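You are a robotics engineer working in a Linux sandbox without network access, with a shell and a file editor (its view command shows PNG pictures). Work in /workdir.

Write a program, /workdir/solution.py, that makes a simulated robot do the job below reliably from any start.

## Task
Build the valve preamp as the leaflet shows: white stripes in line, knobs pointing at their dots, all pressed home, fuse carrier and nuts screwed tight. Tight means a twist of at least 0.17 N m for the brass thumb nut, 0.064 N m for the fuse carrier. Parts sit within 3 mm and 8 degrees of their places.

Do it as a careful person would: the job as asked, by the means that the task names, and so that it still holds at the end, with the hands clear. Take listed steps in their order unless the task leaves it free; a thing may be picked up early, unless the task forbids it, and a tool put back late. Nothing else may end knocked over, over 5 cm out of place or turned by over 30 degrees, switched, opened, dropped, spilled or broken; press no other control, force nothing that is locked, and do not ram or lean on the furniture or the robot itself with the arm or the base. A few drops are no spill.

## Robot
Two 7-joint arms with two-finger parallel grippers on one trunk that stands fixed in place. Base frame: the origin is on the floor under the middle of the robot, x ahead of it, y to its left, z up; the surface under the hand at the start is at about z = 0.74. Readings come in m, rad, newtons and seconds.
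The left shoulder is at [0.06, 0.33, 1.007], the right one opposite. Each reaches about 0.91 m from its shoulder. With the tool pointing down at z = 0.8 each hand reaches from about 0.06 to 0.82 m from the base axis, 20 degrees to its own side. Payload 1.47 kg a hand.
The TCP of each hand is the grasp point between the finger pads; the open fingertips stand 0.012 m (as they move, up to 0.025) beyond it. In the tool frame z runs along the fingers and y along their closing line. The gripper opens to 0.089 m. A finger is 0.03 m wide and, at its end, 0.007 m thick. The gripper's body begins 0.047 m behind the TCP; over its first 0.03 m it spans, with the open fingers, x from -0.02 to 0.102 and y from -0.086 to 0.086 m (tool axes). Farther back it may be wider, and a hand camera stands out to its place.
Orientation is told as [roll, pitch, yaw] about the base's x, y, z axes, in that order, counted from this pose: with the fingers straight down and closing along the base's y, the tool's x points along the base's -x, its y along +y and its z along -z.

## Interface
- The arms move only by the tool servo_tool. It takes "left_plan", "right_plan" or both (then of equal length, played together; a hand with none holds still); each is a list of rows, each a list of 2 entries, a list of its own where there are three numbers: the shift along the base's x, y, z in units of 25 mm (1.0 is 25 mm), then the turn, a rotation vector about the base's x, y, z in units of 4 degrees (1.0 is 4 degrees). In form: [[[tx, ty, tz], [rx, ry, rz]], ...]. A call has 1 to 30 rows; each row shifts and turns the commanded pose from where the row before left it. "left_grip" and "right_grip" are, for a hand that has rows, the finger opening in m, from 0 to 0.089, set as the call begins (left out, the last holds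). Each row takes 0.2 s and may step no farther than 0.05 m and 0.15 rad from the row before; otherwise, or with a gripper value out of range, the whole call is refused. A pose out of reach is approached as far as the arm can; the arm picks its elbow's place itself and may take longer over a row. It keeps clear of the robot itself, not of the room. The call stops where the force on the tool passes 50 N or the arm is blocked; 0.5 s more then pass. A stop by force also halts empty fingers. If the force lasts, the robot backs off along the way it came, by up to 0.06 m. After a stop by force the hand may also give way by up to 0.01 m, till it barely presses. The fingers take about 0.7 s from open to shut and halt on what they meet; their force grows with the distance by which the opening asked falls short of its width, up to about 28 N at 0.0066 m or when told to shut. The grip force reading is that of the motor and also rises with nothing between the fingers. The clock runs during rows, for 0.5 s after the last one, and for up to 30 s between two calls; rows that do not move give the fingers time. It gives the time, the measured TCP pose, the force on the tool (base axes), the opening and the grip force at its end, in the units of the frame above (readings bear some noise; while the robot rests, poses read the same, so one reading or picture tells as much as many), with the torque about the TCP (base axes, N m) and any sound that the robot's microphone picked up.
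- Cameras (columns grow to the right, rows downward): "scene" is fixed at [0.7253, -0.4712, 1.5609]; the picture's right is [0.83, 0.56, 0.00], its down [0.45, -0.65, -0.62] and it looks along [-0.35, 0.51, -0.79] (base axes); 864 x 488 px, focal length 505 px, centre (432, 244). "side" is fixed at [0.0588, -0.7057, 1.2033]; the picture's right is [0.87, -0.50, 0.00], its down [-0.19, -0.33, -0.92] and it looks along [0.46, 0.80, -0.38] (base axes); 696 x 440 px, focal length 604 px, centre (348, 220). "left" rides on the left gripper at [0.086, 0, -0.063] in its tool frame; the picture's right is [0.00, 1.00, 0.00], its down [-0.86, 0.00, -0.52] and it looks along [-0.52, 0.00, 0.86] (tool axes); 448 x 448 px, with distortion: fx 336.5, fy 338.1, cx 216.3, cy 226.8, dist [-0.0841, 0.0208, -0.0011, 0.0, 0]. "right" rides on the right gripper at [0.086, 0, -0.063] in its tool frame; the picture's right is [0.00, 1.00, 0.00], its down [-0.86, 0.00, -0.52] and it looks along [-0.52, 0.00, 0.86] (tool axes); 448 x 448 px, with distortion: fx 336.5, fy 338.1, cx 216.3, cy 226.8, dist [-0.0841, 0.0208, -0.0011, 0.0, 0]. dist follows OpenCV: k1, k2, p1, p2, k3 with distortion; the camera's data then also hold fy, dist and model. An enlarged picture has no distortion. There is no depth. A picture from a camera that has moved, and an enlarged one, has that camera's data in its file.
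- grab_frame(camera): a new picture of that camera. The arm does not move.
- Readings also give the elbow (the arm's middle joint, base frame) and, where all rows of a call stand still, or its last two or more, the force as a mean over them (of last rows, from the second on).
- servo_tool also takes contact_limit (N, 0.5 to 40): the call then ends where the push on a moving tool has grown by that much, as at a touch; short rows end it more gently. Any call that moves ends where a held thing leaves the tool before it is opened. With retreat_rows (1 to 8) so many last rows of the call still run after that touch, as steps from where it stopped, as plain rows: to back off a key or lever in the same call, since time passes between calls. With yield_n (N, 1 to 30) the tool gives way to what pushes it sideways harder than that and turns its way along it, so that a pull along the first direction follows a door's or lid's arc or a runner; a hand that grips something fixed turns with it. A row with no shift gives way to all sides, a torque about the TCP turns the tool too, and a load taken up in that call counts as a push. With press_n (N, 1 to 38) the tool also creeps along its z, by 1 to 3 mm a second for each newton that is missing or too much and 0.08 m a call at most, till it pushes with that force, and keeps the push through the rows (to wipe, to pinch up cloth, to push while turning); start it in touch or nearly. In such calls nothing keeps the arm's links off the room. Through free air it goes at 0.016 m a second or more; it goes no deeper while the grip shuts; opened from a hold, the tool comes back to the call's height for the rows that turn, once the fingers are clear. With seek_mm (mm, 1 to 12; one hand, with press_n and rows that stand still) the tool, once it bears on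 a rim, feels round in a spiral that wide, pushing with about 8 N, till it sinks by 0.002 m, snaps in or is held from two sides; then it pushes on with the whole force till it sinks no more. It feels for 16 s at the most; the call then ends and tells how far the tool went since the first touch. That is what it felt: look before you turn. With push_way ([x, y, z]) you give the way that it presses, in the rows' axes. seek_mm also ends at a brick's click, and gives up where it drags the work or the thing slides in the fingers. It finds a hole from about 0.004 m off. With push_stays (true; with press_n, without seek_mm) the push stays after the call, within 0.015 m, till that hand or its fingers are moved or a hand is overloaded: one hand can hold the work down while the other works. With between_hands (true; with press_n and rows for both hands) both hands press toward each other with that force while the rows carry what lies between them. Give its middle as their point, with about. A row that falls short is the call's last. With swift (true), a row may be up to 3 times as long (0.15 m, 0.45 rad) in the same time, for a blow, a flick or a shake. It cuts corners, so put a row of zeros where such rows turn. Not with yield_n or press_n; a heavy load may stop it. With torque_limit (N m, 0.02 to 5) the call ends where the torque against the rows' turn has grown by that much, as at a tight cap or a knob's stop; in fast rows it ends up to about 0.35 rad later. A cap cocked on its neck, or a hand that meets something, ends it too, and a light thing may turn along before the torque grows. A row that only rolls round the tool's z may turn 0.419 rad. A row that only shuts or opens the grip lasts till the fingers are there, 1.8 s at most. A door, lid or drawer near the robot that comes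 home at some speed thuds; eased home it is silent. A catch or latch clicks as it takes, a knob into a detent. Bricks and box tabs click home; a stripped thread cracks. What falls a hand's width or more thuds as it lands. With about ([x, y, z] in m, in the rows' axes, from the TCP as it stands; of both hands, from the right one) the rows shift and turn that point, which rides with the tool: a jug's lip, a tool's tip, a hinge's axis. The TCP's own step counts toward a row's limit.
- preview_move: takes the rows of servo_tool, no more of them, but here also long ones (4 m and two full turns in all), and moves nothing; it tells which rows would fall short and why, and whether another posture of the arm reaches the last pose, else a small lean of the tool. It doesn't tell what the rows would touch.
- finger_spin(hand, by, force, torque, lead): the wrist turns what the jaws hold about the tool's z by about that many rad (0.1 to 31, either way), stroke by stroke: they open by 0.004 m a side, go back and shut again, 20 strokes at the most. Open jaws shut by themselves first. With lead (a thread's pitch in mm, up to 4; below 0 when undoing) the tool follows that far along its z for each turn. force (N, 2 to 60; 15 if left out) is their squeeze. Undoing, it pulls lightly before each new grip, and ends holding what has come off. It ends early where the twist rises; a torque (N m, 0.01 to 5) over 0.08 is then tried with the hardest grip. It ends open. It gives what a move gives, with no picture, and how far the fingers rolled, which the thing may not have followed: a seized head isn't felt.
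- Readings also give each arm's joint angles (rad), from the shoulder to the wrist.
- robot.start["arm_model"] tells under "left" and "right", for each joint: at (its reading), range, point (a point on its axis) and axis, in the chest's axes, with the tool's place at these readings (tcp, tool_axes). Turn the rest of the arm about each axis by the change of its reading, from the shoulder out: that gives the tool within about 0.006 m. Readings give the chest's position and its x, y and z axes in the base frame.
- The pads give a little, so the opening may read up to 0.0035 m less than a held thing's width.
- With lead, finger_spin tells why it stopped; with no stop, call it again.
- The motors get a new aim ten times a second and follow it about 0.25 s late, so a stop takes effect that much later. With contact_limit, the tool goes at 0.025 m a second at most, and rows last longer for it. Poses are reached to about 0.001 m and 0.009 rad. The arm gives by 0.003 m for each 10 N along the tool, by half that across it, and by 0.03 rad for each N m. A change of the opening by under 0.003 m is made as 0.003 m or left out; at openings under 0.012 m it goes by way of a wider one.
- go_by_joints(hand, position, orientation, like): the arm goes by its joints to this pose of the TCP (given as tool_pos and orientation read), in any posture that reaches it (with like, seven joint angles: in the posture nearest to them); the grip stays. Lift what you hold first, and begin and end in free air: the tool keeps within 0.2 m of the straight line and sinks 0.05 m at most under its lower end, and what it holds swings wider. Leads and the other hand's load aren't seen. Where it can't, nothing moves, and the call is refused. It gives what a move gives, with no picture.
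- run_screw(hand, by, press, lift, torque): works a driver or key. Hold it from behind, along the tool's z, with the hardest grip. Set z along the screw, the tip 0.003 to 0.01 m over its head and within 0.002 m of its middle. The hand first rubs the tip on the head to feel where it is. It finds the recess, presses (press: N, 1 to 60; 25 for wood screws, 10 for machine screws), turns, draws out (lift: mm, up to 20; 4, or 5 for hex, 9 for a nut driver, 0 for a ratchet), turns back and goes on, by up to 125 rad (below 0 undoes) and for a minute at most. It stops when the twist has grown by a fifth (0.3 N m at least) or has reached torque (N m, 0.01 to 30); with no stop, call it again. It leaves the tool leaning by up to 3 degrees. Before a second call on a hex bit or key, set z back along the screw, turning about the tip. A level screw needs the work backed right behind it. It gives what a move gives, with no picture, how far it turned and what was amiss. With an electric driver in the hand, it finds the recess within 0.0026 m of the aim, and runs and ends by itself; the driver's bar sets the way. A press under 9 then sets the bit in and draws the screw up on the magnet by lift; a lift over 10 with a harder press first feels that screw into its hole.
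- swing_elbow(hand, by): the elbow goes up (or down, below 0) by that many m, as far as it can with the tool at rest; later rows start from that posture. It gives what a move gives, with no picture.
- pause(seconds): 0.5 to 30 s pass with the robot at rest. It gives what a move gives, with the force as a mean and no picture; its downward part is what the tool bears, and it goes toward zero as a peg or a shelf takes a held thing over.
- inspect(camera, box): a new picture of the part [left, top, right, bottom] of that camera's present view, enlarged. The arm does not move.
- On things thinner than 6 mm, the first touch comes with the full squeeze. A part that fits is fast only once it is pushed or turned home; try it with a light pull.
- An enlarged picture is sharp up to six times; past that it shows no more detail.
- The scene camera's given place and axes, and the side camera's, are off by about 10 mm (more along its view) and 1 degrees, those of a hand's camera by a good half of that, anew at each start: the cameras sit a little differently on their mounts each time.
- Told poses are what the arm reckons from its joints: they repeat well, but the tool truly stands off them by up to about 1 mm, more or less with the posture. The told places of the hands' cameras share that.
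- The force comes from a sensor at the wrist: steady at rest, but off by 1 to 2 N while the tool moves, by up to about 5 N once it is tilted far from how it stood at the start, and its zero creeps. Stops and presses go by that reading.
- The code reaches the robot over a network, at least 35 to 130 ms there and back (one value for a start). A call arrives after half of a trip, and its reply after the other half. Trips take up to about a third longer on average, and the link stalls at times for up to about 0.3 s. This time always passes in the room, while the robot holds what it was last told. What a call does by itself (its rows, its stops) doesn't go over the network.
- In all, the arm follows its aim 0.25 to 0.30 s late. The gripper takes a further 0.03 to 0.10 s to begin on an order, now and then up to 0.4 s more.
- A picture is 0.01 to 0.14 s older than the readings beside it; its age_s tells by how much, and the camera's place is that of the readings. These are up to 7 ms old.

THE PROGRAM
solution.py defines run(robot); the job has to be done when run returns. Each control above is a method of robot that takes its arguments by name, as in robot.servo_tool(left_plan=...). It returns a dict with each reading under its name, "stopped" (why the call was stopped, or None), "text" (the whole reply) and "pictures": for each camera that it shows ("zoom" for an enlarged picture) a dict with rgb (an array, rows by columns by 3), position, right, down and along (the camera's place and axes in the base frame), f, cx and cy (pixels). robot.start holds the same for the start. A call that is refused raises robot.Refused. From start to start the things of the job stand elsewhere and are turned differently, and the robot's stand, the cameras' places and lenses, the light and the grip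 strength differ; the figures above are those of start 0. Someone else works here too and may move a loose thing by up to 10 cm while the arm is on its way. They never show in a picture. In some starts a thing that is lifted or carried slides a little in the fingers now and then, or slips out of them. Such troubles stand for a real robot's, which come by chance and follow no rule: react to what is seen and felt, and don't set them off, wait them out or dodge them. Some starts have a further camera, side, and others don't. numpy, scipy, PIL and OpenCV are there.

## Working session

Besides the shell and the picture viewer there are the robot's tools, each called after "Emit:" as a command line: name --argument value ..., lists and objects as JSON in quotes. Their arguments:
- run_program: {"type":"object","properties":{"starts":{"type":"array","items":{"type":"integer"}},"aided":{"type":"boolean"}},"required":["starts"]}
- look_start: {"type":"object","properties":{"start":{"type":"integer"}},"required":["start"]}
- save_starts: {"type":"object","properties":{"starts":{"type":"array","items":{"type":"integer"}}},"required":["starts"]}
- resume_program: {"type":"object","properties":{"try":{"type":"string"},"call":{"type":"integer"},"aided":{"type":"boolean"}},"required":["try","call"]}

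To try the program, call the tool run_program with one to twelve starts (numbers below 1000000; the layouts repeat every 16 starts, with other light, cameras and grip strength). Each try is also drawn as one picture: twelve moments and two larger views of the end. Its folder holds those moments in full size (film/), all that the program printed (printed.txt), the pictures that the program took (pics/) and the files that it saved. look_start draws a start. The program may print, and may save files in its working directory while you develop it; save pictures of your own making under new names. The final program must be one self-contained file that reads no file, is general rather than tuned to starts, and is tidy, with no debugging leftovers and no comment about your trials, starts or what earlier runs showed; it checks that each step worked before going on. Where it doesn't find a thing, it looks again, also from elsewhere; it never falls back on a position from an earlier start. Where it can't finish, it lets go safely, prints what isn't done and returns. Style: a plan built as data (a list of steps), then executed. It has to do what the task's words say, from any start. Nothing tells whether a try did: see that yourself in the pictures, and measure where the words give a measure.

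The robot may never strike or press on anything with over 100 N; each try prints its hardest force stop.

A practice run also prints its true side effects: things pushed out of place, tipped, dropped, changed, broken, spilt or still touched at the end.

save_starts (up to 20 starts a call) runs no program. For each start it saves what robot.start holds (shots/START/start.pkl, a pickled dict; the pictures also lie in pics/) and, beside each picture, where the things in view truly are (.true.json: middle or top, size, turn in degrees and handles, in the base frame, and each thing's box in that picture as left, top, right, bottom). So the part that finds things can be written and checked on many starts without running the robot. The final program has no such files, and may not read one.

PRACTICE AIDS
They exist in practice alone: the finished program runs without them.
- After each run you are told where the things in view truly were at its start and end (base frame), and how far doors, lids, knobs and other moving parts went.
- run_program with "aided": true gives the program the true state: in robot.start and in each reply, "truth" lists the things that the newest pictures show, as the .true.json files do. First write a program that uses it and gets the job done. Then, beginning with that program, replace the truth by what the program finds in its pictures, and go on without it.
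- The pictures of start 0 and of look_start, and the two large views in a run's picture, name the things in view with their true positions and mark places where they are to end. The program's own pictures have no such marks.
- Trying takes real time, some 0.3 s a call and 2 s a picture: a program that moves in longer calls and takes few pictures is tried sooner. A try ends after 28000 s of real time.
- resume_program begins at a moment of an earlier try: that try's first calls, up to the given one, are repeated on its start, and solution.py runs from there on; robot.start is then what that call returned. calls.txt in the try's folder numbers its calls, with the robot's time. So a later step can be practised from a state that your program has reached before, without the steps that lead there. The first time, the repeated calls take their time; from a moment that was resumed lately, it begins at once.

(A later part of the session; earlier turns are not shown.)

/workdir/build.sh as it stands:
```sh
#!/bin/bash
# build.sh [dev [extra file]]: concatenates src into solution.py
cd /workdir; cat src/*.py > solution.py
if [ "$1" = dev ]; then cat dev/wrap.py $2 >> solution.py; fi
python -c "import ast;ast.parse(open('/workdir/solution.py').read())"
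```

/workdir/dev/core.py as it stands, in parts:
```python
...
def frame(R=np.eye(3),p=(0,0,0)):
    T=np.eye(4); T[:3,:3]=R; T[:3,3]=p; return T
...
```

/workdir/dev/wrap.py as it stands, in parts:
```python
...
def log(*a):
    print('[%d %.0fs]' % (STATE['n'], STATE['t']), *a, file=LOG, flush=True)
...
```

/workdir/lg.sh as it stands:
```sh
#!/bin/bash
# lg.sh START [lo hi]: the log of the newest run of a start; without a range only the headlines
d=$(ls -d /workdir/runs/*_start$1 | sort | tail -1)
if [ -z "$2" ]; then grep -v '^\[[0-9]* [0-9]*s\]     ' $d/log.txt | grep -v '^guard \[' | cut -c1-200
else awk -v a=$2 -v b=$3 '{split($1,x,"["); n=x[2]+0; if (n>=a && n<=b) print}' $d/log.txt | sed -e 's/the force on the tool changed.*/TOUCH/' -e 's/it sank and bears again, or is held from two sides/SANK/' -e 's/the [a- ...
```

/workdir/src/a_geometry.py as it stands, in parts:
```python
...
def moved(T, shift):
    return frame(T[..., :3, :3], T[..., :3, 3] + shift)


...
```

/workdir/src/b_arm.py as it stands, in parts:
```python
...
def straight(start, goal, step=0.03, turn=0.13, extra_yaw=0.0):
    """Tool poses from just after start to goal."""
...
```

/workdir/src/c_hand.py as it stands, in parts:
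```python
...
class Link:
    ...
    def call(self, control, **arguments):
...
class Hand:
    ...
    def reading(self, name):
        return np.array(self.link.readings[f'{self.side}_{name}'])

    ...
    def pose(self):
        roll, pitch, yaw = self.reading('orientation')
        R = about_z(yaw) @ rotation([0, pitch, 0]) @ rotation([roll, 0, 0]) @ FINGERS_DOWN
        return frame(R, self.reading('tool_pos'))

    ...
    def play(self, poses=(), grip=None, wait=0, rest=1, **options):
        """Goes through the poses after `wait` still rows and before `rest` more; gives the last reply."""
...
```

Emit:
run_program --starts '[4,6,2,13]' --aided true

```text
start 4: the program ran to its end; ended at 3140 s after 1540 calls; force stops 1, the hardest at 50 N; side effects: none; picture: runs/029_start4/film.png
truly, at the start (base frame, m): preamp chassis middle [0.513, 0.005, 0.834], turned 91.0 degrees; black valve guard middle [0.506, -0.392, 0.766], turned 0.0 degrees; small valve middle [0.47, 0.188, 0.791], turned -90.0 degrees; small valve middle [0.61, 0.187, 0.791], turned -90.0 degrees; large valve middle [0.54, 0.188, 0.799], turned -90.0 degrees; red input transformer middle [0.37, 0.011, 0.769], turned -135.0 degrees; blue capacitor middle [0.467, -0.252, 0.793], turned -90.0 degrees; screening can middle [0.658, 0.283, 0.771], turned -150.0 degrees; brass thumb nut middle [0.367, 0.287, 0.76], turned 30.0 degrees; blue capacitor middle [0.537, -0.252, 0.793], turned -90.0 degrees; screening can middle [0.404, 0.341, 0.771], turned -93.0 degrees; brass thumb nut middle [0.5, 0.322, 0.76], turned 35.0 degrees; fuse carrier middle [0.417, -0.176, 0.761], turned 55.0 degrees; red pointer knob middle [0.496, -0.345, 0.761], turned -2.0 degrees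; blue pointer knob middle [0.555, -0.322, 0.761], turned 132.0 degrees; yellow pointer knob middle [0.35, -0.335, 0.761], turned 131.0 degrees
truly, at the end (base frame, m): preamp chassis middle [0.511, 0.003, 0.834], turned 91.0 degrees; black valve guard middle [0.454, 0.003, 0.902], turned 91.0 degrees; small valve middle [0.455, -0.068, 0.839], turned 90.0 degrees; small valve middle [0.454, 0.002, 0.84], turned 90.0 degrees; large valve middle [0.452, 0.072, 0.847], turned 91.0 degrees; red input transformer middle [0.513, -0.087, 0.832], turned 94.0 degrees; blue capacitor middle [0.511, 0.043, 0.831], turned -90.0 degrees; screening can middle [0.658, 0.281, 0.771], turned -150.0 degrees; brass thumb nut middle [0.455, -0.12, 0.914], turned -111.0 degrees; blue capacitor middle [0.512, -0.022, 0.831], turned -134.0 degrees; screening can middle [0.405, 0.339, 0.771], turned -93.0 degrees; brass thumb nut middle [0.451, 0.124, 0.914], turned -15.0 degrees; fuse carrier middle [0.509, 0.103, 0.824], turned -93.0 degrees; red pointer knob middle [0.571, -0.096, 0.815], turned 90.0 degrees; blue pointer knob middle [0.57, -0.041, 0.815], turned 90.0 degrees; yellow pointer knob middle [0.569, 0.014, 0.815], turned 91.0 degrees
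right thumb nut: the left hand fell short
right thumb nut: the left hand fell short
The preamp is built.

start 6: the program ran to its end; ended at 3358 s after 1782 calls; force stops 0; side effects: none; picture: runs/029_start6/film.png
truly, at the start (base frame, m): preamp chassis middle [0.441, 0.048, 0.834], turned 86.0 degrees; black valve guard middle [0.508, -0.285, 0.766], turned 4.0 degrees; small valve middle [0.432, 0.291, 0.791], turned -86.0 degrees; small valve middle [0.571, 0.3, 0.791], turned -86.0 degrees; large valve middle [0.501, 0.296, 0.799], turned -86.0 degrees; red input transformer middle [0.338, 0.242, 0.769], turned -92.0 degrees; blue capacitor middle [0.459, -0.148, 0.793], turned -86.0 degrees; screening can middle [0.302, 0.415, 0.771], turned 129.0 degrees; brass thumb nut middle [0.381, 0.373, 0.76], turned 8.0 degrees; blue capacitor middle [0.529, -0.143, 0.793], turned -86.0 degrees; screening can middle [0.482, 0.45, 0.771], turned 58.0 degrees; brass thumb nut middle [0.423, 0.393, 0.76], turned 75.0 degrees; fuse carrier middle [0.389, -0.152, 0.774], turned -86.0 degrees; red pointer knob middle [0.505, -0.214, 0.761], turned -4.0 degrees; blue pointer knob middle [0.582, -0.217, 0.761], turned -41.0 degrees; yellow pointer knob middle [0.427, -0.216, 0.761], turned -69.0 degrees
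truly, at the end (base frame, m): preamp chassis middle [0.394, -0.003, 0.834], turned 95.0 degrees; black valve guard middle [0.336, -0.007, 0.902], turned 95.0 degrees; small valve middle [0.342, -0.078, 0.839], turned 95.0 degrees; small valve middle [0.336, -0.008, 0.839], turned 95.0 degrees; large valve middle [0.33, 0.062, 0.848], turned 94.0 degrees; red input transformer middle [0.401, -0.093, 0.833], turned 94.0 degrees; blue capacitor middle [0.396, -0.028, 0.831], turned 50.0 degrees; screening can middle [0.286, 0.379, 0.77], turned -143.0 degrees; brass thumb nut middle [0.346, -0.129, 0.914], turned 140.0 degrees; blue capacitor middle [0.39, 0.037, 0.831], turned -160.0 degrees; screening can middle [0.465, 0.425, 0.77], turned 144.0 degrees; brass thumb nut middle [0.325, 0.114, 0.914], turned -112.0 degrees; fuse carrier middle [0.385, 0.097, 0.824], turned -55.0 degrees; red pointer knob middle [0.46, -0.098, 0.815], turned 96.0 degrees; blue pointer knob middle [0.455, -0.043, 0.815], turned 96.0 degrees; yellow pointer knob middle [0.45, 0.012, 0.815], turned 94.0 degrees
fuse carrier F1: the left hand fell short
fuse carrier F1: the left hand fell short
left thumb nut: servo_tool was refused: row 1 steps farther than a row can; nothing moved
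left thumb nut: the right hand was stopped: stopped in row 10 (right hand): the held thing left the tool; the commanded pose is now the measured one
left thumb nut: the right hand fell short
The preamp is built.

start 2: the program ran to its end; ended at 3680 s after 1890 calls; force stops 0; side effects: none; picture: runs/029_start2/film.png
truly, at the start (base frame, m): preamp chassis middle [0.572, 0.124, 0.834], turned -83.0 degrees; black valve guard middle [0.587, -0.26, 0.766], turned 2.0 degrees; small valve middle [0.523, 0.318, 0.791], turned -88.0 degrees; small valve middle [0.663, 0.324, 0.791], turned -88.0 degrees; large valve middle [0.593, 0.321, 0.799], turned -88.0 degrees; red input transformer middle [0.427, 0.106, 0.769], turned 75.0 degrees; blue capacitor middle [0.541, -0.122, 0.793], turned -88.0 degrees; screening can middle [0.411, 0.44, 0.771], turned 171.0 degrees; brass thumb nut middle [0.468, 0.459, 0.76], turned 67.0 degrees; blue capacitor middle [0.611, -0.119, 0.793], turned -88.0 degrees; screening can middle [0.698, 0.383, 0.771], turned -151.0 degrees; brass thumb nut middle [0.515, 0.388, 0.76], turned -88.0 degrees; fuse carrier middle [0.409, -0.119, 0.754], turned 152.0 degrees; red pointer knob middle [0.514, -0.195, 0.761], turned 38.0 degrees; blue pointer knob middle [0.646, -0.167, 0.761], turned -21.0 degrees; yellow pointer knob middle [0.435, -0.216, 0.761], turned -30.0 degrees
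truly, at the end (base frame, m): preamp chassis middle [0.568, 0.133, 0.834], turned -85.0 degrees; black valve guard middle [0.626, 0.138, 0.902], turned 95.0 degrees; small valve middle [0.626, 0.138, 0.839], turned -85.0 degrees; small valve middle [0.62, 0.208, 0.84], turned -85.0 degrees; large valve middle [0.632, 0.069, 0.848], turned -86.0 degrees; red input transformer middle [0.56, 0.223, 0.833], turned -85.0 degrees; blue capacitor middle [0.571, 0.094, 0.831], turned 49.0 degrees; screening can middle [0.41, 0.442, 0.771], turned 171.0 degrees; brass thumb nut middle [0.636, 0.017, 0.914], turned -142.0 degrees; blue capacitor middle [0.566, 0.158, 0.831], turned -70.0 degrees; screening can middle [0.697, 0.384, 0.771], turned -151.0 degrees; brass thumb nut middle [0.615, 0.26, 0.914], turned 156.0 degrees; fuse carrier middle [0.576, 0.034, 0.824], turned 7.0 degrees; red pointer knob middle [0.501, 0.228, 0.815], turned -87.0 degrees; blue pointer knob middle [0.506, 0.173, 0.815], turned -87.0 degrees; yellow pointer knob middle [0.511, 0.119, 0.815], turned -84.0 degrees
fuse carrier F1: the left hand fell short
left thumb nut: the left hand fell short
left thumb nut: the left hand fell short
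left thumb nut: the left hand fell short
left thumb nut: the left hand fell short
right thumb nut: the left hand fell short
right thumb nut: the left hand fell short
right thumb nut: the left hand fell short
The preamp is built.

start 13: the program ran to its end; ended at 3662 s after 1907 calls; force stops 0; side effects: none; picture: runs/029_start13/film.png
truly, at the start (base frame, m): preamp chassis middle [0.522, 0.069, 0.834], turned -91.0 degrees; black valve guard middle [0.514, -0.291, 0.766], turned -1.0 degrees; small valve middle [0.487, 0.29, 0.791], turned -91.0 degrees; small valve middle [0.627, 0.287, 0.791], turned -91.0 degrees; large valve middle [0.557, 0.288, 0.799], turned -91.0 degrees; red input transformer middle [0.372, 0.109, 0.769], turned -171.0 degrees; blue capacitor middle [0.477, -0.15, 0.793], turned -91.0 degrees; screening can middle [0.692, 0.362, 0.771], turned 132.0 degrees; brass thumb nut middle [0.383, 0.385, 0.76], turned -127.0 degrees; blue capacitor middle [0.547, -0.152, 0.793], turned -91.0 degrees; screening can middle [0.601, 0.337, 0.771], turned -93.0 degrees; brass thumb nut middle [0.523, 0.336, 0.76], turned -42.0 degrees; fuse carrier middle [0.433, -0.193, 0.761], turned -118.0 degrees; red pointer knob middle [0.476, -0.22, 0.761], turned -79.0 degrees; blue pointer knob middle [0.587, -0.231, 0.761], turned -154.0 degrees; yellow pointer knob middle [0.364, -0.232, 0.761], turned -171.0 degrees
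truly, at the end (base frame, m): preamp chassis middle [0.524, 0.072, 0.834], turned -92.0 degrees; black valve guard middle [0.582, 0.069, 0.902], turned -92.0 degrees; small valve middle [0.582, 0.07, 0.84], turned -92.0 degrees; small valve middle [0.584, 0.14, 0.839], turned -92.0 degrees; large valve middle [0.58, 0.0, 0.847], turned -91.0 degrees; red input transformer middle [0.526, 0.161, 0.832], turned -92.0 degrees; blue capacitor middle [0.522, 0.032, 0.831], turned -168.0 degrees; screening can middle [0.692, 0.36, 0.771], turned 132.0 degrees; brass thumb nut middle [0.577, -0.052, 0.914], turned -5.0 degrees; blue capacitor middle [0.524, 0.097, 0.831], turned 163.0 degrees; screening can middle [0.602, 0.335, 0.771], turned -93.0 degrees; brass thumb nut middle [0.586, 0.192, 0.914], turned -2.0 degrees; fuse carrier middle [0.52, -0.028, 0.824], turned -139.0 degrees; red pointer knob middle [0.469, 0.173, 0.815], turned -92.0 degrees; blue pointer knob middle [0.467, 0.118, 0.815], turned -92.0 degrees; yellow pointer knob middle [0.465, 0.063, 0.815], turned -91.0 degrees
left thumb nut: the left hand fell short
left thumb nut: the left hand fell short
left thumb nut: the left hand fell short
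left thumb nut: the left hand fell short
left thumb nut: the left hand fell short
The preamp is built.
```

```bash
cd /workdir && grep -h "STEP\|!!!" runs/029_start4/log.txt | tr '\n' ' ' | cut -c1-1200; echo; n=$(grep "STEP fuse" runs/029_start4/log.txt | sed 's/\[\([0-9]*\).*/\1/'); ./lg.sh 4 $((n+28)) $((n+125)) | grep -v "^\[[0-9]*\] go_by" | cut -c1-170
```

```text
[0 0s] === STEP valve V1 [131 324s] === STEP valve V2 [166 421s] === STEP valve V3 [200 511s] === STEP can over V1 [202 519s] === STEP can over V2 [202 519s] === STEP capacitor C1 [226 577s] === STEP capacitor C2 [257 650s] === STEP transformer T1 [350 871s] === STEP fuse carrier F1 [604 1337s] === STEP knob GAIN [637 1415s] === STEP knob TONE [670 1505s] === STEP knob LEVEL [704 1588s] === STEP valve guard [731 1656s] === STEP left thumb nut [1036 2220s] === STEP right thumb nut [1192 2540s] !!! right thumb nut: the left hand fell short [1301 2734s] !!! right thumb nut: the left hand fell short [1540 3140s] !!! The preamp is built. 

[378] r 5 {right_grip: 0.026} (470.7 -274.1 807.2 y104.9 l38.1,10.1) F [ 1.  -0.2  0.3] Mz 0.120 w 26.5 
[379] r 5  (470.8 -273.6 843.0 y104.9 l38.1,10.1) F [ 0.9 -0.2  0.4] Mz 0.100 w 26.5 
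[380] r 23  (338.1 -481.5 1145.0 y151.4 l-0.2,-0.1) F [ 1.  -0.1  0.2] Mz 0.000 w 26.5 
[382] r 5 {right_grip: 0.089} (339.5 -482.2 1144.5 y151.3 l-0.2,-0.0) F [0.7 0.  0.4] Mz 0.010 w 88.9 
[383] r 30  (429.3 -256.7 920.5 y-31.8 l-0.9,-1.7) F [ 0.7 -0.1  0.3] Mz 0.010 w 88.9 
[384] r 5  (435.3 -240.7 896.7 y-20.1 l-0.7,-1.6) F [1.  0.  0.8] Mz 0.010 w 88.9 
[386] r 24  (491.6 -232.7 898.5 y-139.5 l-1.1,1.5) F [0.9 0.1 0.3] Mz 0.010 w 88.9 
[388] r 24  (471.8 -284.6 898.4 y100.0 l1.8,0.6) F [0.9 0.1 0.6] Mz 0.020 w 88.9 
[390] r 21  (338.5 -483.1 1144.7 y151.4 l0.1,-0.3) F [1.  0.1 0.3] Mz 0.010 w 88.9 
[391] study fuse carrier (464.5 -253.7 755.1 h-90.4 ax 0.00 0.00 1.00) mid [ 464.5 -253.7  773.9] [0.85, 0.85] mark None 0.4s
[391] plan_move right fuse carrier w19.0 c1.6 pick (464.5 -253.7 805.6 y-135.4 l0.0,0.0) put (512.5 103.8 858.7 y-179.6 l-0.0,0.0) hole=False 1.1s
[392] r 5 {right_grip: 0.038} (339.4 -482.6 1144.1 y151.4 l-0.2,0.1) F [0.8 0.1 0.5] Mz 0.010 w 37.4 
[393] r 25  (465.9 -253.3 839.4 y-135.8 l0.2,0.4) F [0.8 0.1 0.5] Mz 0.010 w 37.4 
[394] check_before_pick d [ 0.  0. -0.] r [-0. -0. -0.] like 0.51 0.0s
[395] r 2  (464.0 -253.8 840.9 y-135.3 l-0.1,-0.1) F [0.9 0.  0.5] Mz 0.010 w 37.4 
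[396] r 2  (464.1 -253.8 841.0 y-135.3 l-0.1,-0.1) F [0.8 0.  0.5] Mz 0.010 w 37.4 
[397] r 9 {contact_limit: 4} (465.2 -254.1 804.7 y-135.3 l-0.1,-0.1) F [0.9 0.1 0.4] Mz 0.000 w 37.4 
[398] r 2  (464.2 -253.4 806.0 y-135.3 l-0.1,-0.1) F [0.9 0.  0.3] Mz 0.020 w 37.4 
[399] r 2  (465.0 -254.2 806.1 y-135.3 l0.2,0.3) F [0.8 0.1 0.4] Mz 0.010 w 37.4 
[400] r 5 {right_grip: 0.0} (465.0 -254.2 806.2 y-135.3 l0.2,0.3) F [0.9 0.1 0.6] Mz 0.010 w 18.3 
[401] r 5  (464.8 -253.9 841.3 y-135.3 l0.2,0.3) F [0.7 0.  0.4] Mz 0.010 w 18.3 
[402] r 26  (513.0 103.2 892.9 y-179.8 l-0.2,-0.4) F [ 0.7 -0.2  0.4] Mz 0.020 w 18.3 
[403] held_pose d [0.5 0.2 0. ] r [-0.   1.2  0. ] [0.78, 0.74] 0.0s
[404] check_before_put d [ 0.5 -0.2  0. ] yaw 0.01 match 0.90 0.0s
[404] carry put (513.6 103.9 858.8 y-179.6 l-0.0,1.2) 0.1s
[405] r 2  (513.0 103.7 881.5 y-179.8 l-0.1,1.6) F [0.8 0.  0.4] Mz 0.010 w 18.3 
[406] r 2  (514.1 104.3 882.2 y-179.3 l0.4,1.3) F [0.9 0.4 0.5] Mz 0.010 w 18.3 
[407] r 10 {contact_limit: 3} (514.0 104.3 875.8 y-179.4 l0.2,1.2) F [ 0.8 -0.1  0.3] Mz 0.020 w 18.3 TOUCH
[408] r 3 {press_n: 8, seek_mm: 3.5} (512.3 103.6 858.5 y-179.3 l0.9,0.3) F [2.  1.9 0.3] Mz 0.020 w 18.3 SANK went: [-0.0004, -0.0003, -0.0002]
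[409] r 5 {right_grip: 0.026} (512.3 103.6 858.6 y-179.3 l0.9,0.3) F [0.8 0.1 0.5] Mz 0.020 w 26.5 
[410] r 5  (512.1 103.5 893.6 y-179.3 l0.9,0.3) F [ 0.8 -0.1  0.5] Mz 0.010 w 26.5 
[411] r 30  (369.4 -378.3 1108.2 y156.8 l0.3,0.0) F [ 0.7 -0.7  0.3] Mz 0.020 w 26.5 
[412] r 8  (338.6 -481.0 1145.3 y151.5 l-0.2,0.1) F [ 0.9 -0.1  0.4] Mz 0.010 w 26.5 
[413] plan_strokes left (513.0 103.7 853.8 y-149.6 l-0.0,0.0) 14 0.1s
[414] l 5 {left_grip: 0.028} (339.1 482.5 1144.1 y-151.1 l0.0,0.0) F [-0.5  0.2 -0.6] Mz 0.000 w 28.5 
[415] l 28  (514.5 102.6 889.1 y-149.8 l-0.1,0.1) F [-0.7  0.4 -0.6] Mz -0.010 w 28.5 
[416] l 9 {contact_limit: 4} (512.7 103.2 854.2 y-149.8 l-0.1,0.1) F [-0.4  0.3 -0.5] Mz 0.000 w 28.5 
[417] l 2  (513.3 103.7 853.4 y-149.3 l0.2,-0.2) F [-0.5  0.3 -0.4] Mz 0.000 w 28.5 
[418] l 2  (512.8 103.5 854.1 y-149.7 l-0.2,0.0) F [-0.6  0.3 -0.4] Mz 0.000 w 28.5 
[419] l 5 {left_grip: 0.0} (512.1 104.9 854.4 y-149.7 l0.0,0.3) F [-2.5  3.   0.6] Mz 0.000 w 18.3 
[420] l 15 {torque_limit: 0.052} (512.1 104.9 854.4 y-150.3 l0.1,0.2) F [-0.1  0.9 -0.4] Mz 0.000 w 18.3 the torque grew by the amount asked; the commanded
[421] l 3  (512.0 104.9 854.4 y-154.3 l0.2,-0.1) F [-3.6  2.   2.7] Mz 0.020 w 18.3 
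[422] l 3  (512.1 104.9 854.4 y-159.8 l0.1,0.2) F [-5.4  3.5  3.3] Mz 0.000 w 18.3 
[423] l 3  (512.2 104.9 854.3 y-164.7 l0.2,0.3) F [-6.9  6.   6.2] Mz 0.010 w 18.3 
[424] l 3  (512.2 105.0 854.3 y-169.4 l0.0,0.2) F [-8.8  7.   7.3] Mz 0.000 w 18.3 
[425] l 3  (512.1 105.0 854.2 y-174.6 l0.1,0.1) F [-10.6  10.3  10.3] Mz 0.010 w 18.3 
[426] l 3  (512.2 104.9 854.2 y-179.6 l0.2,0.2) F [-12.7  11.3  11.7] Mz 0.030 w 18.3 
[427] l 3  (512.2 105.0 854.1 y175.2 l0.0,0.0) F [-16.1  13.6  15.4] Mz 0.000 w 18.3 
[428] l 3  (512.3 105.0 854.1 y170.3 l-0.1,0.2) F [-16.6  15.5  15.7] Mz 0.000 w 18.3 
[429] l 3  (512.4 104.9 854.0 y165.6 l0.2,0.2) F [-18.4  16.4  16.8] Mz 0.020 w 18.3 
[430] l 3  (512.9 104.9 853.6 y160.1 l0.1,0.4) F [-19.5  19.4  17.6] Mz 0.010 w 18.3 
[431] l 3  (513.1 104.8 853.5 y155.7 l-0.1,0.0) F [-18.6  19.7  17.4] Mz 0.020 w 18.3 
[432] l 3  (513.2 104.7 853.4 y150.5 l-0.2,-0.1) F [-15.3  19.1  14.8] Mz 0.000 w 18.3 
[433] l 3  (513.2 104.6 853.3 y145.5 l-0.2,-0.0) F [-14.3  19.   13.9] Mz 0.010 w 18.3 
[434] l 11 {left_grip: 0.026} (515.9 99.7 850.8 y-149.9 l0.9,-1.1) F [-4.8  9.3  3. ] Mz -0.020 w 28.1 
[435] l 2  (511.8 98.8 852.8 y-149.8 l-0.7,-0.1) F [-2.5  2.6 -0.6] Mz 0.010 w 26.9 
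[436] l 2  (513.9 103.6 855.4 y-149.8 l0.1,-0.2) F [-0.4  0.1 -0.5] Mz 0.000 w 26.5 
[437] l 5 {left_grip: 0.0} (513.2 104.8 855.1 y-149.8 l0.3,-0.1) F [-1.8  2.2  0.1] Mz -0.010 w 18.7 
[438] l 15 {torque_limit: 0.052} (513.1 104.8 854.8 y145.6 l0.2,0.2) F [-1.1  0.9 -0.4] Mz -0.020 w 18.7 the torque grew by the amount asked; the commanded
[439] l 11 {left_grip: 0.026} (513.3 104.0 854.3 y-149.4 l-0.2,0.1) F [-0.5  0.3 -0.4] Mz 0.000 w 25.7 
[440] l 2  (512.3 104.6 853.2 y-150.0 l0.1,-0.2) F [-0.5  0.2 -0.5] Mz 0.000 w 25.7 
[441] l 2  (512.4 104.4 854.2 y-149.4 l-0.2,0.1) F [-0.5 -0.1 -0.4] Mz 0.000 w 25.7 
[442] l 5 {left_grip: 0.0} (512.3 104.6 854.1 y-149.4 l-0.2,0.1) F [-1.1  0.6 -0.4] Mz -0.010 w 18.7 
[443] l 15 {torque_limit: 0.052} (512.2 104.5 854.1 y-150.1 l-0.1,-0.1) F [-0.5  0.9 -0.6] Mz -0.010 w 18.7 the torque grew by the amount asked; the commanded
[444] l 3  (512.2 104.5 854.0 y-154.4 l-0.1,-0.0) F [-0.6  0.4 -0.2] Mz 0.000 w 18.7 
[445] l 3  (512.2 104.6 854.0 y-159.6 l-0.0,0.1) F [-3.7  2.7  2.6] Mz 0.010 w 18.7 
[446] l 3  (512.2 104.6 854.0 y-164.9 l-0.0,0.1) F [-5.   1.8  3. ] Mz 0.020 w 18.7 
[447] l 3  (512.1 104.6 853.9 y-169.6 l0.2,0.0) F [-4.6  2.   3.2] Mz 0.010 w 18.7 
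[448] l 3  (512.1 104.7 853.9 y-174.5 l0.0,0.0) F [-6.4  3.1  3.8] Mz 0.010 w 18.7 
[449] l 3  (512.2 104.8 853.9 y-179.6 l0.1,0.0) F [-6.7  2.9  3.9] Mz 0.010 w 18.7 
[450] l 3  (512.2 104.8 853.9 y175.6 l0.0,0.1) F [-8.5  4.4  4.9] Mz 0.010 w 18.7 
[451] l 3  (512.2 104.9 853.8 y170.4 l0.0,0.1) F [-7.4  5.   4.5] Mz 0.010 w 18.7 
[452] l 3  (512.3 104.9 853.9 y165.2 l-0.0,0.3) F [-9.1  6.2  5.5] Mz 0.010 w 18.7 
[453] l 3  (512.3 105.1 853.9 y160.6 l0.1,-0.1) F [-8.9  6.9  5.7] Mz 0.010 w 18.7 
[454] l 3  (512.5 105.1 853.8 y155.3 l0.0,0.1) F [-11.3   7.4   6.7] Mz 0.000 w 18.7 
[455] l 3  (512.5 105.2 853.8 y150.1 l0.0,0.0) F [-10.2   8.7   6.8] Mz 0.010 w 18.7 
[456] l 3  (512.5 105.2 853.8 y145.8 l-0.1,-0.1) F [-9.   9.8  6.9] Mz 0.010 w 18.7 
[457] l 11 {left_grip: 0.026} (515.8 101.7 852.2 y-149.6 l0.3,-0.7) F [-1.   3.1  0.3] Mz -0.020 w 26.1 
[458] l 2  (512.3 103.1 853.9 y-150.1 l-0.2,0.1) F [-0.7  0.2 -0.3] Mz 0.000 w 25.7 
[459] l 2  (512.8 104.1 853.8 y-149.6 l0.2,-0.2) F [-0.7  0.2 -0.4] Mz -0.010 w 25.7 
[460] l 5 {left_grip: 0.0} (512.7 104.3 853.8 y-149.6 l0.3,-0.2) F [-1.5  1.4 -0.4] Mz -0.010 w 18.3 
[461] l 15 {torque_limit: 0.052} (512.7 104.4 853.8 y-149.9 l0.3,0.2) F [-0.4  0.9 -0.3] Mz 0.010 w 18.3 the torque grew by the amount asked; the commanded
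[462] l 3  (512.7 104.6 853.8 y-154.6 l-0.0,0.1) F [-0.6  0.3 -0.4] Mz -0.010 w 18.3 
[463] l 3  (512.6 104.6 853.8 y-159.7 l-0.2,-0.2) F [ 1.8 -1.6 -0.6] Mz -0.010 w 18.3 
[464] l 3  (512.6 104.6 853.8 y-164.6 l0.0,-0.1) F [ 2.1 -1.6 -0.4] Mz 0.010 w 18.3 
[465] l 3  (512.5 104.6 853.8 y-169.4 l0.2,-0.2) F [ 2.  -1.1 -0.4] Mz 0.000 w 18.3 
[466] l 3  (512.5 104.8 854.0 y-174.6 l-0.1,0.1) F [ 1.9 -1.3 -0.2] Mz 0.020 w 18.3 
[467] l 3  (512.4 104.7 854.0 y-179.8 l0.0,-0.1) F [ 2.2 -1.4 -0.2] Mz 0.000 w 18.3 
[468] l 3  (512.5 104.8 854.0 y175.3 l0.0,0.1) F [ 2.8 -0.5 -0.3] Mz 0.010 w 18.3 
[469] l 3  (512.4 104.8 854.0 y170.5 l0.1,-0.0) F [ 2.8 -0.6 -0.3] Mz 0.010 w 18.3 
[470] l 3  (512.4 104.9 853.9 y165.5 l0.1,-0.0) F [ 2.4 -0.2  0.7] Mz 0.000 w 18.3 
[471] l 3  (512.5 105.0 853.9 y160.3 l-0.1,0.1) F [2.4 0.1 0.2] Mz 0.000 w 18.3 
[472] l 3  (512.4 104.9 853.9 y155.4 l0.1,-0.3) F [ 2.4 -0.2  0.7] Mz -0.010 w 18.3 
[473] l 3  (512.5 104.9 853.9 y150.3 l0.2,0.1) F [1.  2.3 2.2] Mz -0.010 w 18.3 
[474] l 3  (512.5 105.0 853.8 y145.6 l0.2,0.0) F [1.7 3.6 1.8] Mz -0.010 w 18.3 
[475] l 11 {left_grip: 0.026} (511.0 104.0 852.5 y-149.9 l-0.5,0.0) F [-0.7  0.5 -0.6] Mz 0.000 w 26.5 
```

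View /workdir/runs/029_start4/film.png

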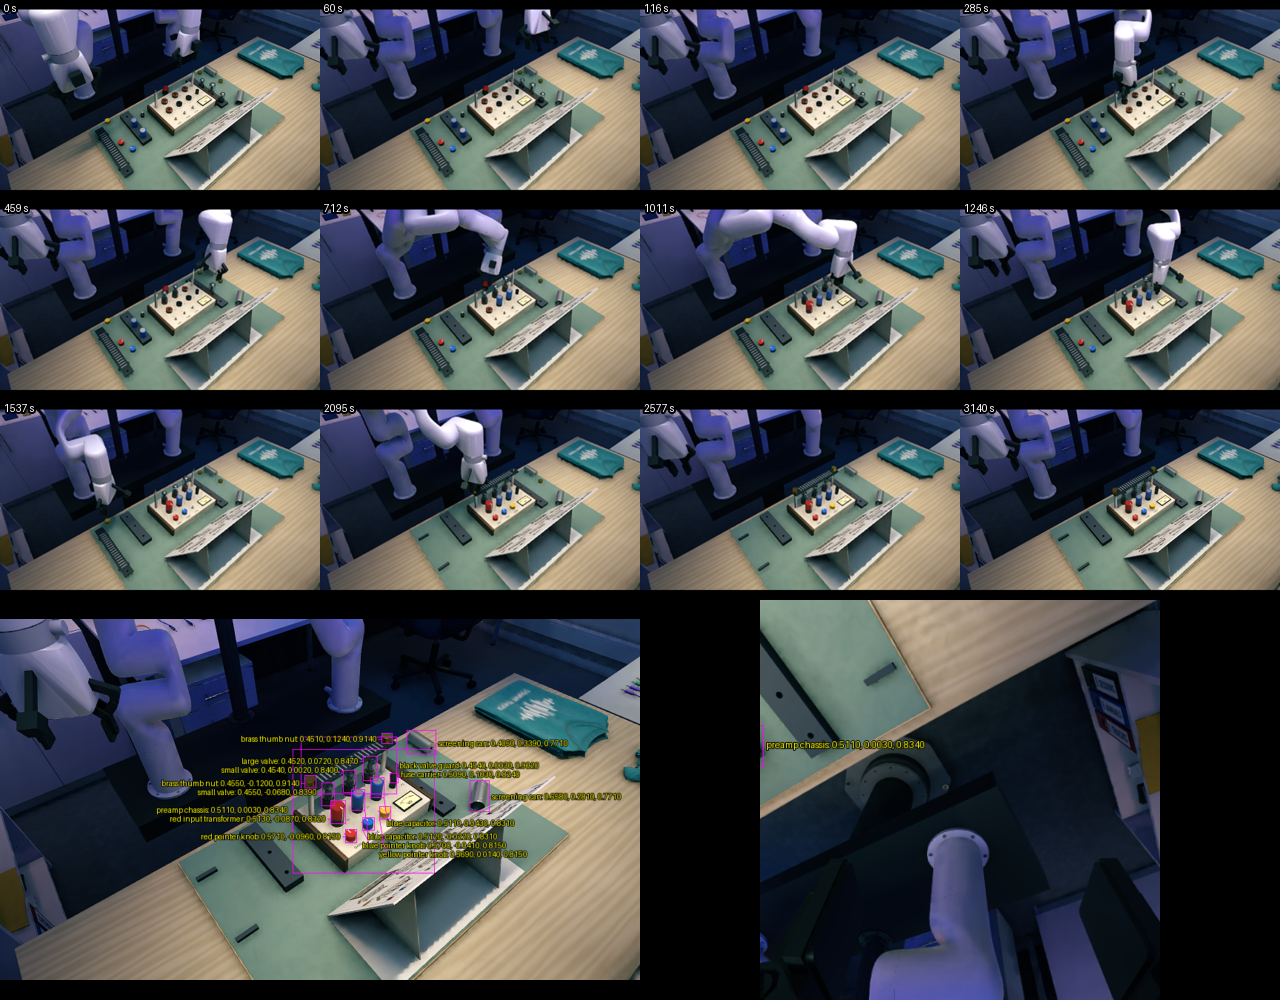

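```bash
cd /workdir && ./lg.sh 4 590 603 | cut -c1-130; ./lg.sh 4 | grep -A200 "STEP knob GAIN" | grep "held\|before_put\|study\|strokes" | cut -c1-150 | head -24; ./lg.sh 4 626 633 | grep -v "held\|check"| cut -c1-170;  ./lg.sh 4 724 728 | cut -c1-170; ./lg.sh 4 755 775| grep -v "held\|check" | cut -c1-170; grep -B3 -A2 "50 N\|passed" runs/029_start4/log.txt | cut -c1-200 | head
```

```text
[590] l 3  (512.2 104.9 853.6 y150.5 l0.2,0.1) F [ 4.8  2.  -3.3] Mz -0.010 w 18.7 
[591] l 3  (512.3 105.0 853.6 y145.2 l-0.1,0.3) F [ 5.6  0.8 -5. ] Mz 0.000 w 18.7 
[592] l 11 {left_grip: 0.026} (510.8 101.9 857.0 y-149.7 l0.0,-0.1) F [-0.9  0.5 -0.4] Mz -0.010 w 25.7 
[593] l 2  (512.9 104.3 853.9 y-149.8 l-0.0,-0.2) F [-0.8  0.5 -0.2] Mz 0.000 w 25.7 
[594] l 5 {left_grip: 0.0} (511.8 104.7 853.6 y-149.8 l-0.0,-0.2) F [-0.7 -0.4 -0.3] Mz -0.010 w 18.7 
[595] l 15 {torque_limit: 0.052} (512.0 104.8 853.3 y145.6 l0.3,0.2) F [-3.1  2.2 -0.1] Mz 0.080 w 18.7 
[596] l 11 {left_grip: 0.026} (513.4 103.4 855.1 y-149.9 l0.0,-0.3) F [-0.6  0.7 -0.4] Mz -0.010 w 26.5 
[597] l 2  (513.3 104.5 853.7 y-149.5 l0.3,0.2) F [-0.9  0.7 -0.3] Mz 0.010 w 26.5 
[598] l 2  (512.3 104.0 853.7 y-149.5 l0.0,-0.3) F [-0.9  0.6 -0.3] Mz -0.010 w 26.5 
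[599] l 5 {left_grip: 0.0} (511.8 104.8 853.8 y-149.4 l-0.2,0.0) F [-1.8  3.   0.6] Mz 0.010 w 18.7 
[600] l 15 {torque_limit: 0.052} (511.8 104.8 853.8 y-149.7 l-0.2,0.0) F [-0.8  1.6 -0.2] Mz -0.090 w 18.7 the torque grew by the 
[601] l 3  (511.8 104.8 853.7 y-154.6 l-0.2,0.2) F [-3.4  2.3  0.7] Mz 0.090 w 18.7 
[602] l 3  (511.8 104.8 853.7 y-159.2 l0.1,-0.1) F [-3.1  2.1  0.4] Mz 0.190 w 18.7 
[603] l 5 {left_grip: 0.026} (512.9 103.9 853.7 y-159.7 l0.1,-0.1) F [-0.8  0.5 -0.2] Mz -0.010 w 25.7 
[619 1381s] study red knob (495.1 -346.7 752.3 h-1.0 ax 0.00 -0.00 1.00) mid [ 495.1 -346.7  761.7] [0.98, 0.98] mark 2 0.170 0.5s
[628 1402s] held_pose d [-0.7  0.1 -1.2] r [-0.  -0.2 -0. ] [0.72, 0.73] 0.0s
[629 1402s] check_before_put d [ 0.3 -0.1  0.1] yaw 0.06 match 0.82 0.0s
[651 1456s] study blue knob (554.1 -324.3 752.2 h132.0 ax 0.01 0.00 1.00) mid [ 554.2 -324.2  761.6] [0.96, 0.96] mark 132 0.167 0.5s
[664 1489s] held_pose d [-0.8 -0.6 -1.4] r [ 0.  -0.6  0. ] [0.72, 0.73] 0.0s
[665 1489s] check_before_put d [ 0.5 -0.6  0.2] yaw 0.03 match 0.76 0.0s
[685 1551s] study yellow knob (349.4 -335.8 752.8 h131.0 ax 0.00 -0.00 1.00) mid [ 349.5 -335.8  762.2] [0.98, 0.98] mark 320 0.170 0.5s
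[697 1576s] held_pose d [ 1.6  0.3 -1.7] r [-0.   4.4  0. ] [0.74, 0.77] 0.0s
[698 1576s] check_before_put d [-0.7 -0.2  0. ] yaw -0.03 match 0.87 0.0s
[716 1625s] study guard (504.5 -393.6 761.7 h-0.6 ax 0.00 0.00 1.00) mid [ 504.5 -393.6  765.7] [0.95, 0.95] mark None 0.4s
[726 1649s] held_pose d [ 1.1  0.3 -0.8] r [-0.  -0.1  0. ] [0.92, 0.82] 0.0s
[727 1649s] check_before_put d [0.2 0.9 0. ] yaw 0.08 match 0.91 0.0s
[743 1696s] study nut (366.6 286.0 752.3 h170.9 ax 0.00 0.00 1.00) mid [366.6 286.  760.3] [0.84, 0.84] mark None 0.4s
[754 1720s] held_pose d [-1.3 -0.6  0. ] r [-0.   0.1  0. ] [0.76, 0.77] 0.0s
[755 1720s] check_before_put d [-1.5 -0.1 -0.1] yaw 0.05 match 0.77 0.0s
[761 1737s] plan_strokes right (455.6 -118.9 934.6 y0.6 l-0.0,0.0) 49 0.4s
[1048 2256s] study nut (499.1 321.1 752.4 h5.9 ax 0.00 0.00 1.00) mid [499.1 321.1 760.4] [0.87, 0.87] mark None 0.4s
[1060 2280s] held_pose d [-0.9 -0.4  0.5] r [-0.  -0.4 -0. ] [0.73, 0.69] 0.0s
[1061 2280s] check_before_put d [-0.1 -0.4 -0. ] yaw -0.05 match 0.87 0.0s
[1068 2298s] plan_strokes left (453.1 124.8 934.5 y-14.5 l-0.0,0.0) 49 0.4s
[1255 2650s] plan_strokes left (451.8 124.3 934.3 y-14.5 l-0.0,0.0) 49 0.2s
[1362 2832s] plan_strokes left (451.1 123.5 934.2 y-14.2 l-0.0,0.0) 49 0.3s
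[626] r 5  (495.4 -346.1 817.3 y89.0 l-0.1,-0.1) F [1.2 0.2 0.4] Mz 0.000 w 25.0 
[627] r 19  (571.5 -95.8 869.5 y-179.5 l0.1,0.3) F [ 1.2 -0.1  0.4] Mz 0.010 w 25.0 
[629] carry put (573.2 -96.0 834.4 y-179.6 l-0.0,-0.2) 0.1s
[630] r 3  (573.3 -96.3 858.0 y-179.6 l0.2,-0.4) F [1.1 0.1 0.4] Mz 0.010 w 25.0 
[631] r 2  (573.3 -96.2 856.8 y-179.6 l-0.2,-0.1) F [1.3 0.1 0.4] Mz 0.010 w 25.0 
[632] r 10 {contact_limit: 3} (573.5 -95.4 836.3 y-179.5 l-0.2,-0.1) F [1.4 0.1 1.1] Mz 0.010 w 25.0 TOUCH
[633] r 4 {press_n: 15.0} (573.4 -95.4 836.0 y-179.5 l-0.2,-0.2) F [-3.8 -2.8 14.4] Mz 0.010 w 25.0 
[724] r 5  (506.3 -393.0 815.5 y-0.5 l0.1,0.1) F [ 0.8  0.  -0.8] Mz 0.000 w 40.2 
[725] r 28  (455.7 3.0 951.6 y90.2 l-0.1,-0.3) F [ 1.   0.1 -1. ] Mz 0.000 w 40.2 
[726] held_pose d [ 1.1  0.3 -0.8] r [-0.  -0.1  0. ] [0.92, 0.82] 0.0s
[727] check_before_put d [0.2 0.9 0. ] yaw 0.08 match 0.91 0.0s
[727] carry put (456.2 4.3 915.7 y90.6 l-0.1,0.0) 0.1s
[728] r 3  (456.0 4.0 939.1 y90.7 l0.2,0.1) F [ 1.   0.1 -0.9] Mz 0.000 w 40.2 
[755] carry put (454.7 -117.7 940.6 y-29.4 l-0.0,-0.1) 0.1s
[756] l 2  (454.6 -117.6 963.7 y-29.4 l0.1,-0.1) F [-0.9  0.2 -1.4] Mz 0.010 w 25.0 
[757] l 10 {contact_limit: 3} (455.5 -117.1 940.2 y-29.4 l0.1,-0.1) F [-0.6  0.5 -0.4] Mz 0.030 w 25.0 TOUCH
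[758] l 5 {left_grip: 0.032} (455.5 -117.1 940.2 y-29.4 l0.1,-0.1) F [-1.1  0.1 -0.7] Mz 0.010 w 32.4 
[759] l 5  (455.2 -117.6 975.7 y-29.4 l0.1,-0.1) F [-1.1  0.5 -0.8] Mz 0.020 w 32.4 
[760] l 30  (365.1 341.3 1107.1 y152.4 l-0.3,-0.3) F [-1.   0.2 -0.8] Mz 0.010 w 32.4 
[761] l 11  (337.4 483.8 1142.5 y-151.6 l0.1,-0.1) F [-1.   0.3 -0.6] Mz 0.000 w 32.4 
[761] plan_strokes right (455.6 -118.9 934.6 y0.6 l-0.0,0.0) 49 0.4s
[762] r 5 {right_grip: 0.034} (339.6 -482.4 1144.3 y151.3 l-0.2,0.2) F [0.8 0.1 0.9] Mz 0.000 w 33.9 
[763] r 30  (438.3 -171.9 1001.3 y-30.3 l0.1,-0.1) F [ 1.  -0.1  0.9] Mz 0.000 w 33.9 
[764] r 7  (455.6 -118.5 971.0 y0.5 l-0.1,0.1) F [ 0.9 -0.1  0.8] Mz 0.000 w 33.9 
[765] r 9 {contact_limit: 4} (455.3 -119.0 934.1 y0.5 l-0.1,0.1) F [1.  0.  1.1] Mz 0.010 w 33.9 
[766] r 5 {right_grip: 0.0} (455.0 -119.0 934.2 y0.5 l0.2,0.0) F [-1.1 -1.5  1.2] Mz 0.020 w 25.0 
[767] r 30 {torque_limit: 0.092} (458.5 -117.7 933.7 y-144.4 l0.2,-0.3) F [9.3 4.2 0.8] Mz 0.010 w 25.0 
[768] r 20 {torque_limit: 0.092} (458.1 -120.9 933.5 y120.3 l-0.1,-0.2) F [ 4.8 -1.4  1. ] Mz 0.010 w 25.0 
[769] r 28 {right_grip: 0.032} (453.1 -116.9 935.3 y0.7 l0.1,-0.1) F [ 0.9 -0.2  0.9] Mz 0.010 w 31.6 
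[770] r 2  (455.3 -118.5 934.5 y0.6 l0.1,-0.1) F [0.9 0.  0.9] Mz 0.000 w 31.6 
[771] r 2  (456.2 -119.3 934.6 y0.7 l-0.3,0.2) F [ 0.9 -0.3  1.2] Mz 0.000 w 31.6 
[772] r 5 {right_grip: 0.0} (456.3 -118.9 934.5 y0.7 l-0.2,0.1) F [0.9 2.4 1.2] Mz 0.030 w 25.0 
[773] r 30 {torque_limit: 0.092} (456.3 -118.4 934.4 y-38.4 l-0.3,-0.2) F [1. 1. 1.] Mz -0.020 w 25.0 the torque grew by the amount asked; the commanded
[774] r 3  (456.4 -118.5 934.4 y-44.5 l-0.1,0.1) F [2.9 2.4 0.8] Mz 0.020 w 25.0 
[775] r 3  (456.3 -118.4 934.3 y-49.4 l0.0,-0.1) F [5.7 2.5 0.9] Mz 0.030 w 25.0 
[125 314s]     servo l 5 {'left_grip': 0.0} (455.4 -66.0 920.3 y-74.4 l-0.0,0.1) F [ 0.1  0.4 -0.5] Mz 0.000 w 0.0 
[126 316s]     servo l 6 {'contact_limit': 3} (455.6 -66.2 905.5 y-74.4 l-0.0,0.2) F [-0.1  0.3  0.2] Mz 0.010 w 0.0 the force on the tool changed by as much as was as
[127 318s]     servo l 4 {'press_n': 12} (456.5 -67.9 904.8 y-74.4 l-0.2,-0.2) F [-1.   0.9 11.7] Mz 0.020 w 0.0 
[128 319s]     servo l 4 {'press_n': 22} (456.0 -67.8 901.7 y-74.4 l-0.3,-0.3) F [-0.6  0.9  0.3] Mz 0.010 w 0.0 the force on the tool passed its limit at 50 N (th
[129 320s]     servo l 4 {'press_n': 30} (460.3 -68.1 900.1 y-74.2 l-0.6,-0.8) F [-3.3  5.5 27.8] Mz 0.020 w 0.0  heard: snap
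[130 322s]     servo l 5  (456.6 -65.3 915.6 y-74.2 l-0.1,-0.1) F [ 0.   0.2 -0.4] Mz -0.010 w 0.0 
```

```bash
cd /workdir && cat > exp/x1.py <<'E'
def roll(h, deg, n, wait=0, rest=2, **o):
    rows = [[[0, 0, 0], [0, 0, 0]]] * wait + [[[0, 0, 0], [0, 0, deg / n / 4]]] * n + [[[0, 0, 0], [0, 0, 0]]] * rest
    return h.link.call('servo_tool', **{h.side + '_plan': rows}, **o)
def experiment(b):
    h = b.hands[0]
    p0 = h.pose
    def back():
        h.play(straight(h.pose, frame(p0[:3, :3], h.pose[:3, 3])), grip=.026, wait=3)
    for y, n in ((2, 3), (2, 3), (1, 8), (3, 8)):
        log('## yield', y, n)
        roll(h, -65, n, wait=4, yield_n=y, left_grip=0.016); back()
    log('## offset 2 mm, yield 1.5')
    h.play([moved(h.pose, h.pose[:3, 0] * .002)])
    for k in range(3):
        roll(h, -65, 8, wait=4, yield_n=1.5, left_grip=0.016); back()
    log('## spin')
    for k in range(3):
        r = h.link.call('finger_spin', hand='left', by=1.1, lead=1.0); log(r['text'].split('\n')[0][:200], [l for l in r['text'].split('\n') if 'roll' in l]); back()
    log('## yield to the end')
    for k in range(12):
        roll(h, -65, 4, wait=4, yield_n=1.5, left_grip=0.016); m = h.reading('wrist_torque')[2]; back()
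        if m > .12: break
E
cd dev && python resume.py 029_start4 418 exp/x1.py
```

```text
scene of call 410 fitted 7 -> 029_start4
```

Emit:
resume_program --try "029_start4" --call 418 --aided true

```text
start 4: the program ran to its end; ended at 1147 s after 25 calls; force stops 1, the hardest at 50 N; side effects: none; picture: runs/030_start4/film.png
truly, at the start (base frame, m): preamp chassis middle [0.513, 0.005, 0.834], turned 91.0 degrees; black valve guard middle [0.506, -0.392, 0.766], turned 0.0 degrees; small valve middle [0.47, 0.188, 0.791], turned -90.0 degrees; small valve middle [0.61, 0.187, 0.791], turned -90.0 degrees; large valve middle [0.54, 0.188, 0.799], turned -90.0 degrees; red input transformer middle [0.37, 0.011, 0.769], turned -135.0 degrees; blue capacitor middle [0.467, -0.252, 0.793], turned -90.0 degrees; screening can middle [0.658, 0.283, 0.771], turned -150.0 degrees; brass thumb nut middle [0.367, 0.287, 0.76], turned 30.0 degrees; blue capacitor middle [0.537, -0.252, 0.793], turned -90.0 degrees; screening can middle [0.404, 0.341, 0.771], turned -93.0 degrees; brass thumb nut middle [0.5, 0.322, 0.76], turned 35.0 degrees; fuse carrier middle [0.417, -0.176, 0.761], turned 55.0 degrees; red pointer knob middle [0.496, -0.345, 0.761], turned -2.0 degrees; blue pointer knob middle [0.555, -0.322, 0.761], turned 132.0 degrees; yellow pointer knob middle [0.35, -0.335, 0.761], turned 131.0 degrees
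truly, at the end (base frame, m): preamp chassis middle [0.513, 0.005, 0.834], turned 91.0 degrees; black valve guard middle [0.506, -0.392, 0.766], turned 0.0 degrees; small valve middle [0.456, -0.066, 0.84], turned 89.0 degrees; small valve middle [0.456, 0.004, 0.84], turned 89.0 degrees; large valve middle [0.455, 0.074, 0.847], turned 91.0 degrees; red input transformer middle [0.515, -0.085, 0.833], turned 93.0 degrees; blue capacitor middle [0.513, 0.045, 0.831], turned -90.0 degrees; screening can middle [0.658, 0.282, 0.771], turned -150.0 degrees; blue capacitor middle [0.514, -0.02, 0.831], turned -135.0 degrees; screening can middle [0.404, 0.341, 0.771], turned -93.0 degrees; brass thumb nut middle [0.5, 0.322, 0.76], turned 35.0 degrees; fuse carrier middle [0.512, 0.105, 0.824], turned -130.0 degrees; red pointer knob middle [0.496, -0.345, 0.761], turned -2.0 degrees; blue pointer knob middle [0.555, -0.322, 0.761], turned 132.0 degrees; yellow pointer knob middle [0.35, -0.335, 0.761], turned 131.0 degrees; preamp work board middle [0.603, -0.033, 0.758], turned -90.0 degrees
```

```bash
cd /workdir; ./lg.sh 4 1 999 | sed -e 's/{.*}//' | cut -c1-230
```

```text
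[418] ## yield 2 3
[419] l 9  (512.1 105.3 854.0 y145.3 l0.4,0.1) F [ 1.4  2.1 -0.5] Mz 0.000 w 18.3 
[420] l 13  (512.4 104.9 854.3 y-149.8 l-0.1,-0.1) F [-0.5  0.3 -0.5] Mz -0.010 w 25.7 
[420] ## yield 2 3
[421] l 9  (512.2 105.3 853.9 y145.0 l0.0,-0.2) F [ 1.7  1.8 -0.5] Mz 0.000 w 18.3 
[422] l 13  (512.1 105.0 854.3 y-149.5 l-0.5,-0.0) F [-0.5  0.1 -0.3] Mz 0.000 w 25.7 
[422] ## yield 1 8
[423] l 14  (512.2 105.5 854.1 y145.7 l-0.1,0.3) F [-0.5  0.2 -0.4] Mz -0.020 w 18.7 
[424] l 13  (511.8 104.8 854.3 y-149.9 l-0.4,0.2) F [-0.4  0.4 -0.6] Mz 0.000 w 25.7 
[424] ## yield 3 8
[425] l 14  (512.2 105.7 854.4 y144.9 l-0.1,0.4) F [-1.   0.9 -0.5] Mz -0.010 w 18.7 
[426] l 13  (512.5 105.0 854.6 y-149.3 l-0.1,0.1) F [-0.6  0.1 -0.6] Mz 0.010 w 26.1 
[426] ## offset 2 mm, yield 1.5
[427] l 2  (514.6 106.2 854.5 y-149.3 l-0.1,0.1) F [-0.6  0.1 -0.3] Mz -0.010 w 26.1 
[428] l 14  (514.2 104.0 854.3 y145.5 l0.1,-0.1) F [-2.1 -1.8 -0.4] Mz 0.010 w 18.7 
[429] l 13  (514.3 105.0 854.2 y-149.3 l-0.2,0.1) F [-0.5  0.4 -0.5] Mz 0.000 w 26.1 
[430] l 14  (513.8 104.5 854.0 y145.4 l0.1,0.1) F [-0.8 -0.6 -0.3] Mz -0.020 w 18.7 
[431] l 13  (513.8 105.1 855.2 y-149.6 l-0.1,0.2) F [-0.8  0.  -0.6] Mz 0.000 w 25.7 
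[432] l 14  (513.3 104.7 854.8 y145.7 l0.1,0.1) F [-0.8 -0.1 -0.4] Mz -0.020 w 18.3 
[433] l 13  (512.9 104.8 855.6 y-149.9 l-0.2,-0.1) F [-0.6  0.6 -0.8] Mz -0.010 w 25.7 
[433] ## spin
[434] finge l 0  (512.9 105.0 855.3 y147.1 l-0.1,0.1) F [-0.7  0.1 -0.3] Mz -0.010 w 28.5 
[434] time_s: 1109.2 [fingers rolled: 1.1]
[435] l 13  (513.0 104.8 855.4 y-149.7 l-0.3,-0.0) F [-0.7  0.4 -0.6] Mz 0.000 w 25.4 
[436] finge l 0  (512.7 105.1 855.1 y147.3 l-0.1,0.1) F [-0.8  0.4 -0.4] Mz -0.010 w 28.5 
[436] time_s: 1119.6 [fingers rolled: 1.1]
[437] l 13  (512.7 105.2 855.1 y-149.5 l-0.0,-0.2) F [-1.   0.3 -0.6] Mz 0.000 w 25.7 
[438] finge l 0  (512.7 105.2 854.7 y147.6 l-0.1,-0.1) F [-0.8  0.3 -0.5] Mz 0.000 w 28.5 
[438] time_s: 1130.3 [fingers rolled: 1.1]
[439] l 13  (512.4 105.4 854.8 y-149.9 l-0.1,-0.1) F [-0.9  0.5 -0.1] Mz -0.010 w 25.7 
[439] ## yield to the end
[440] l 10  (512.5 105.3 854.6 y145.2 l0.0,0.0) F [-0.9  0.2 -0.3] Mz 0.040 w 18.7 
[441] l 13  (512.2 105.2 854.9 y-149.8 l-0.1,0.1) F [-0.6  0.4 -0.6] Mz 0.000 w 25.7 
[442] l 10  (512.5 105.3 855.0 y145.5 l0.1,0.2) F [ 0.2  0.3 -0.5] Mz 0.140 w 18.7 
[443] l 13  (512.3 105.3 855.1 y-149.9 l-0.2,0.2) F [-0.6  0.3 -0.5] Mz 0.000 w 26.1 
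```

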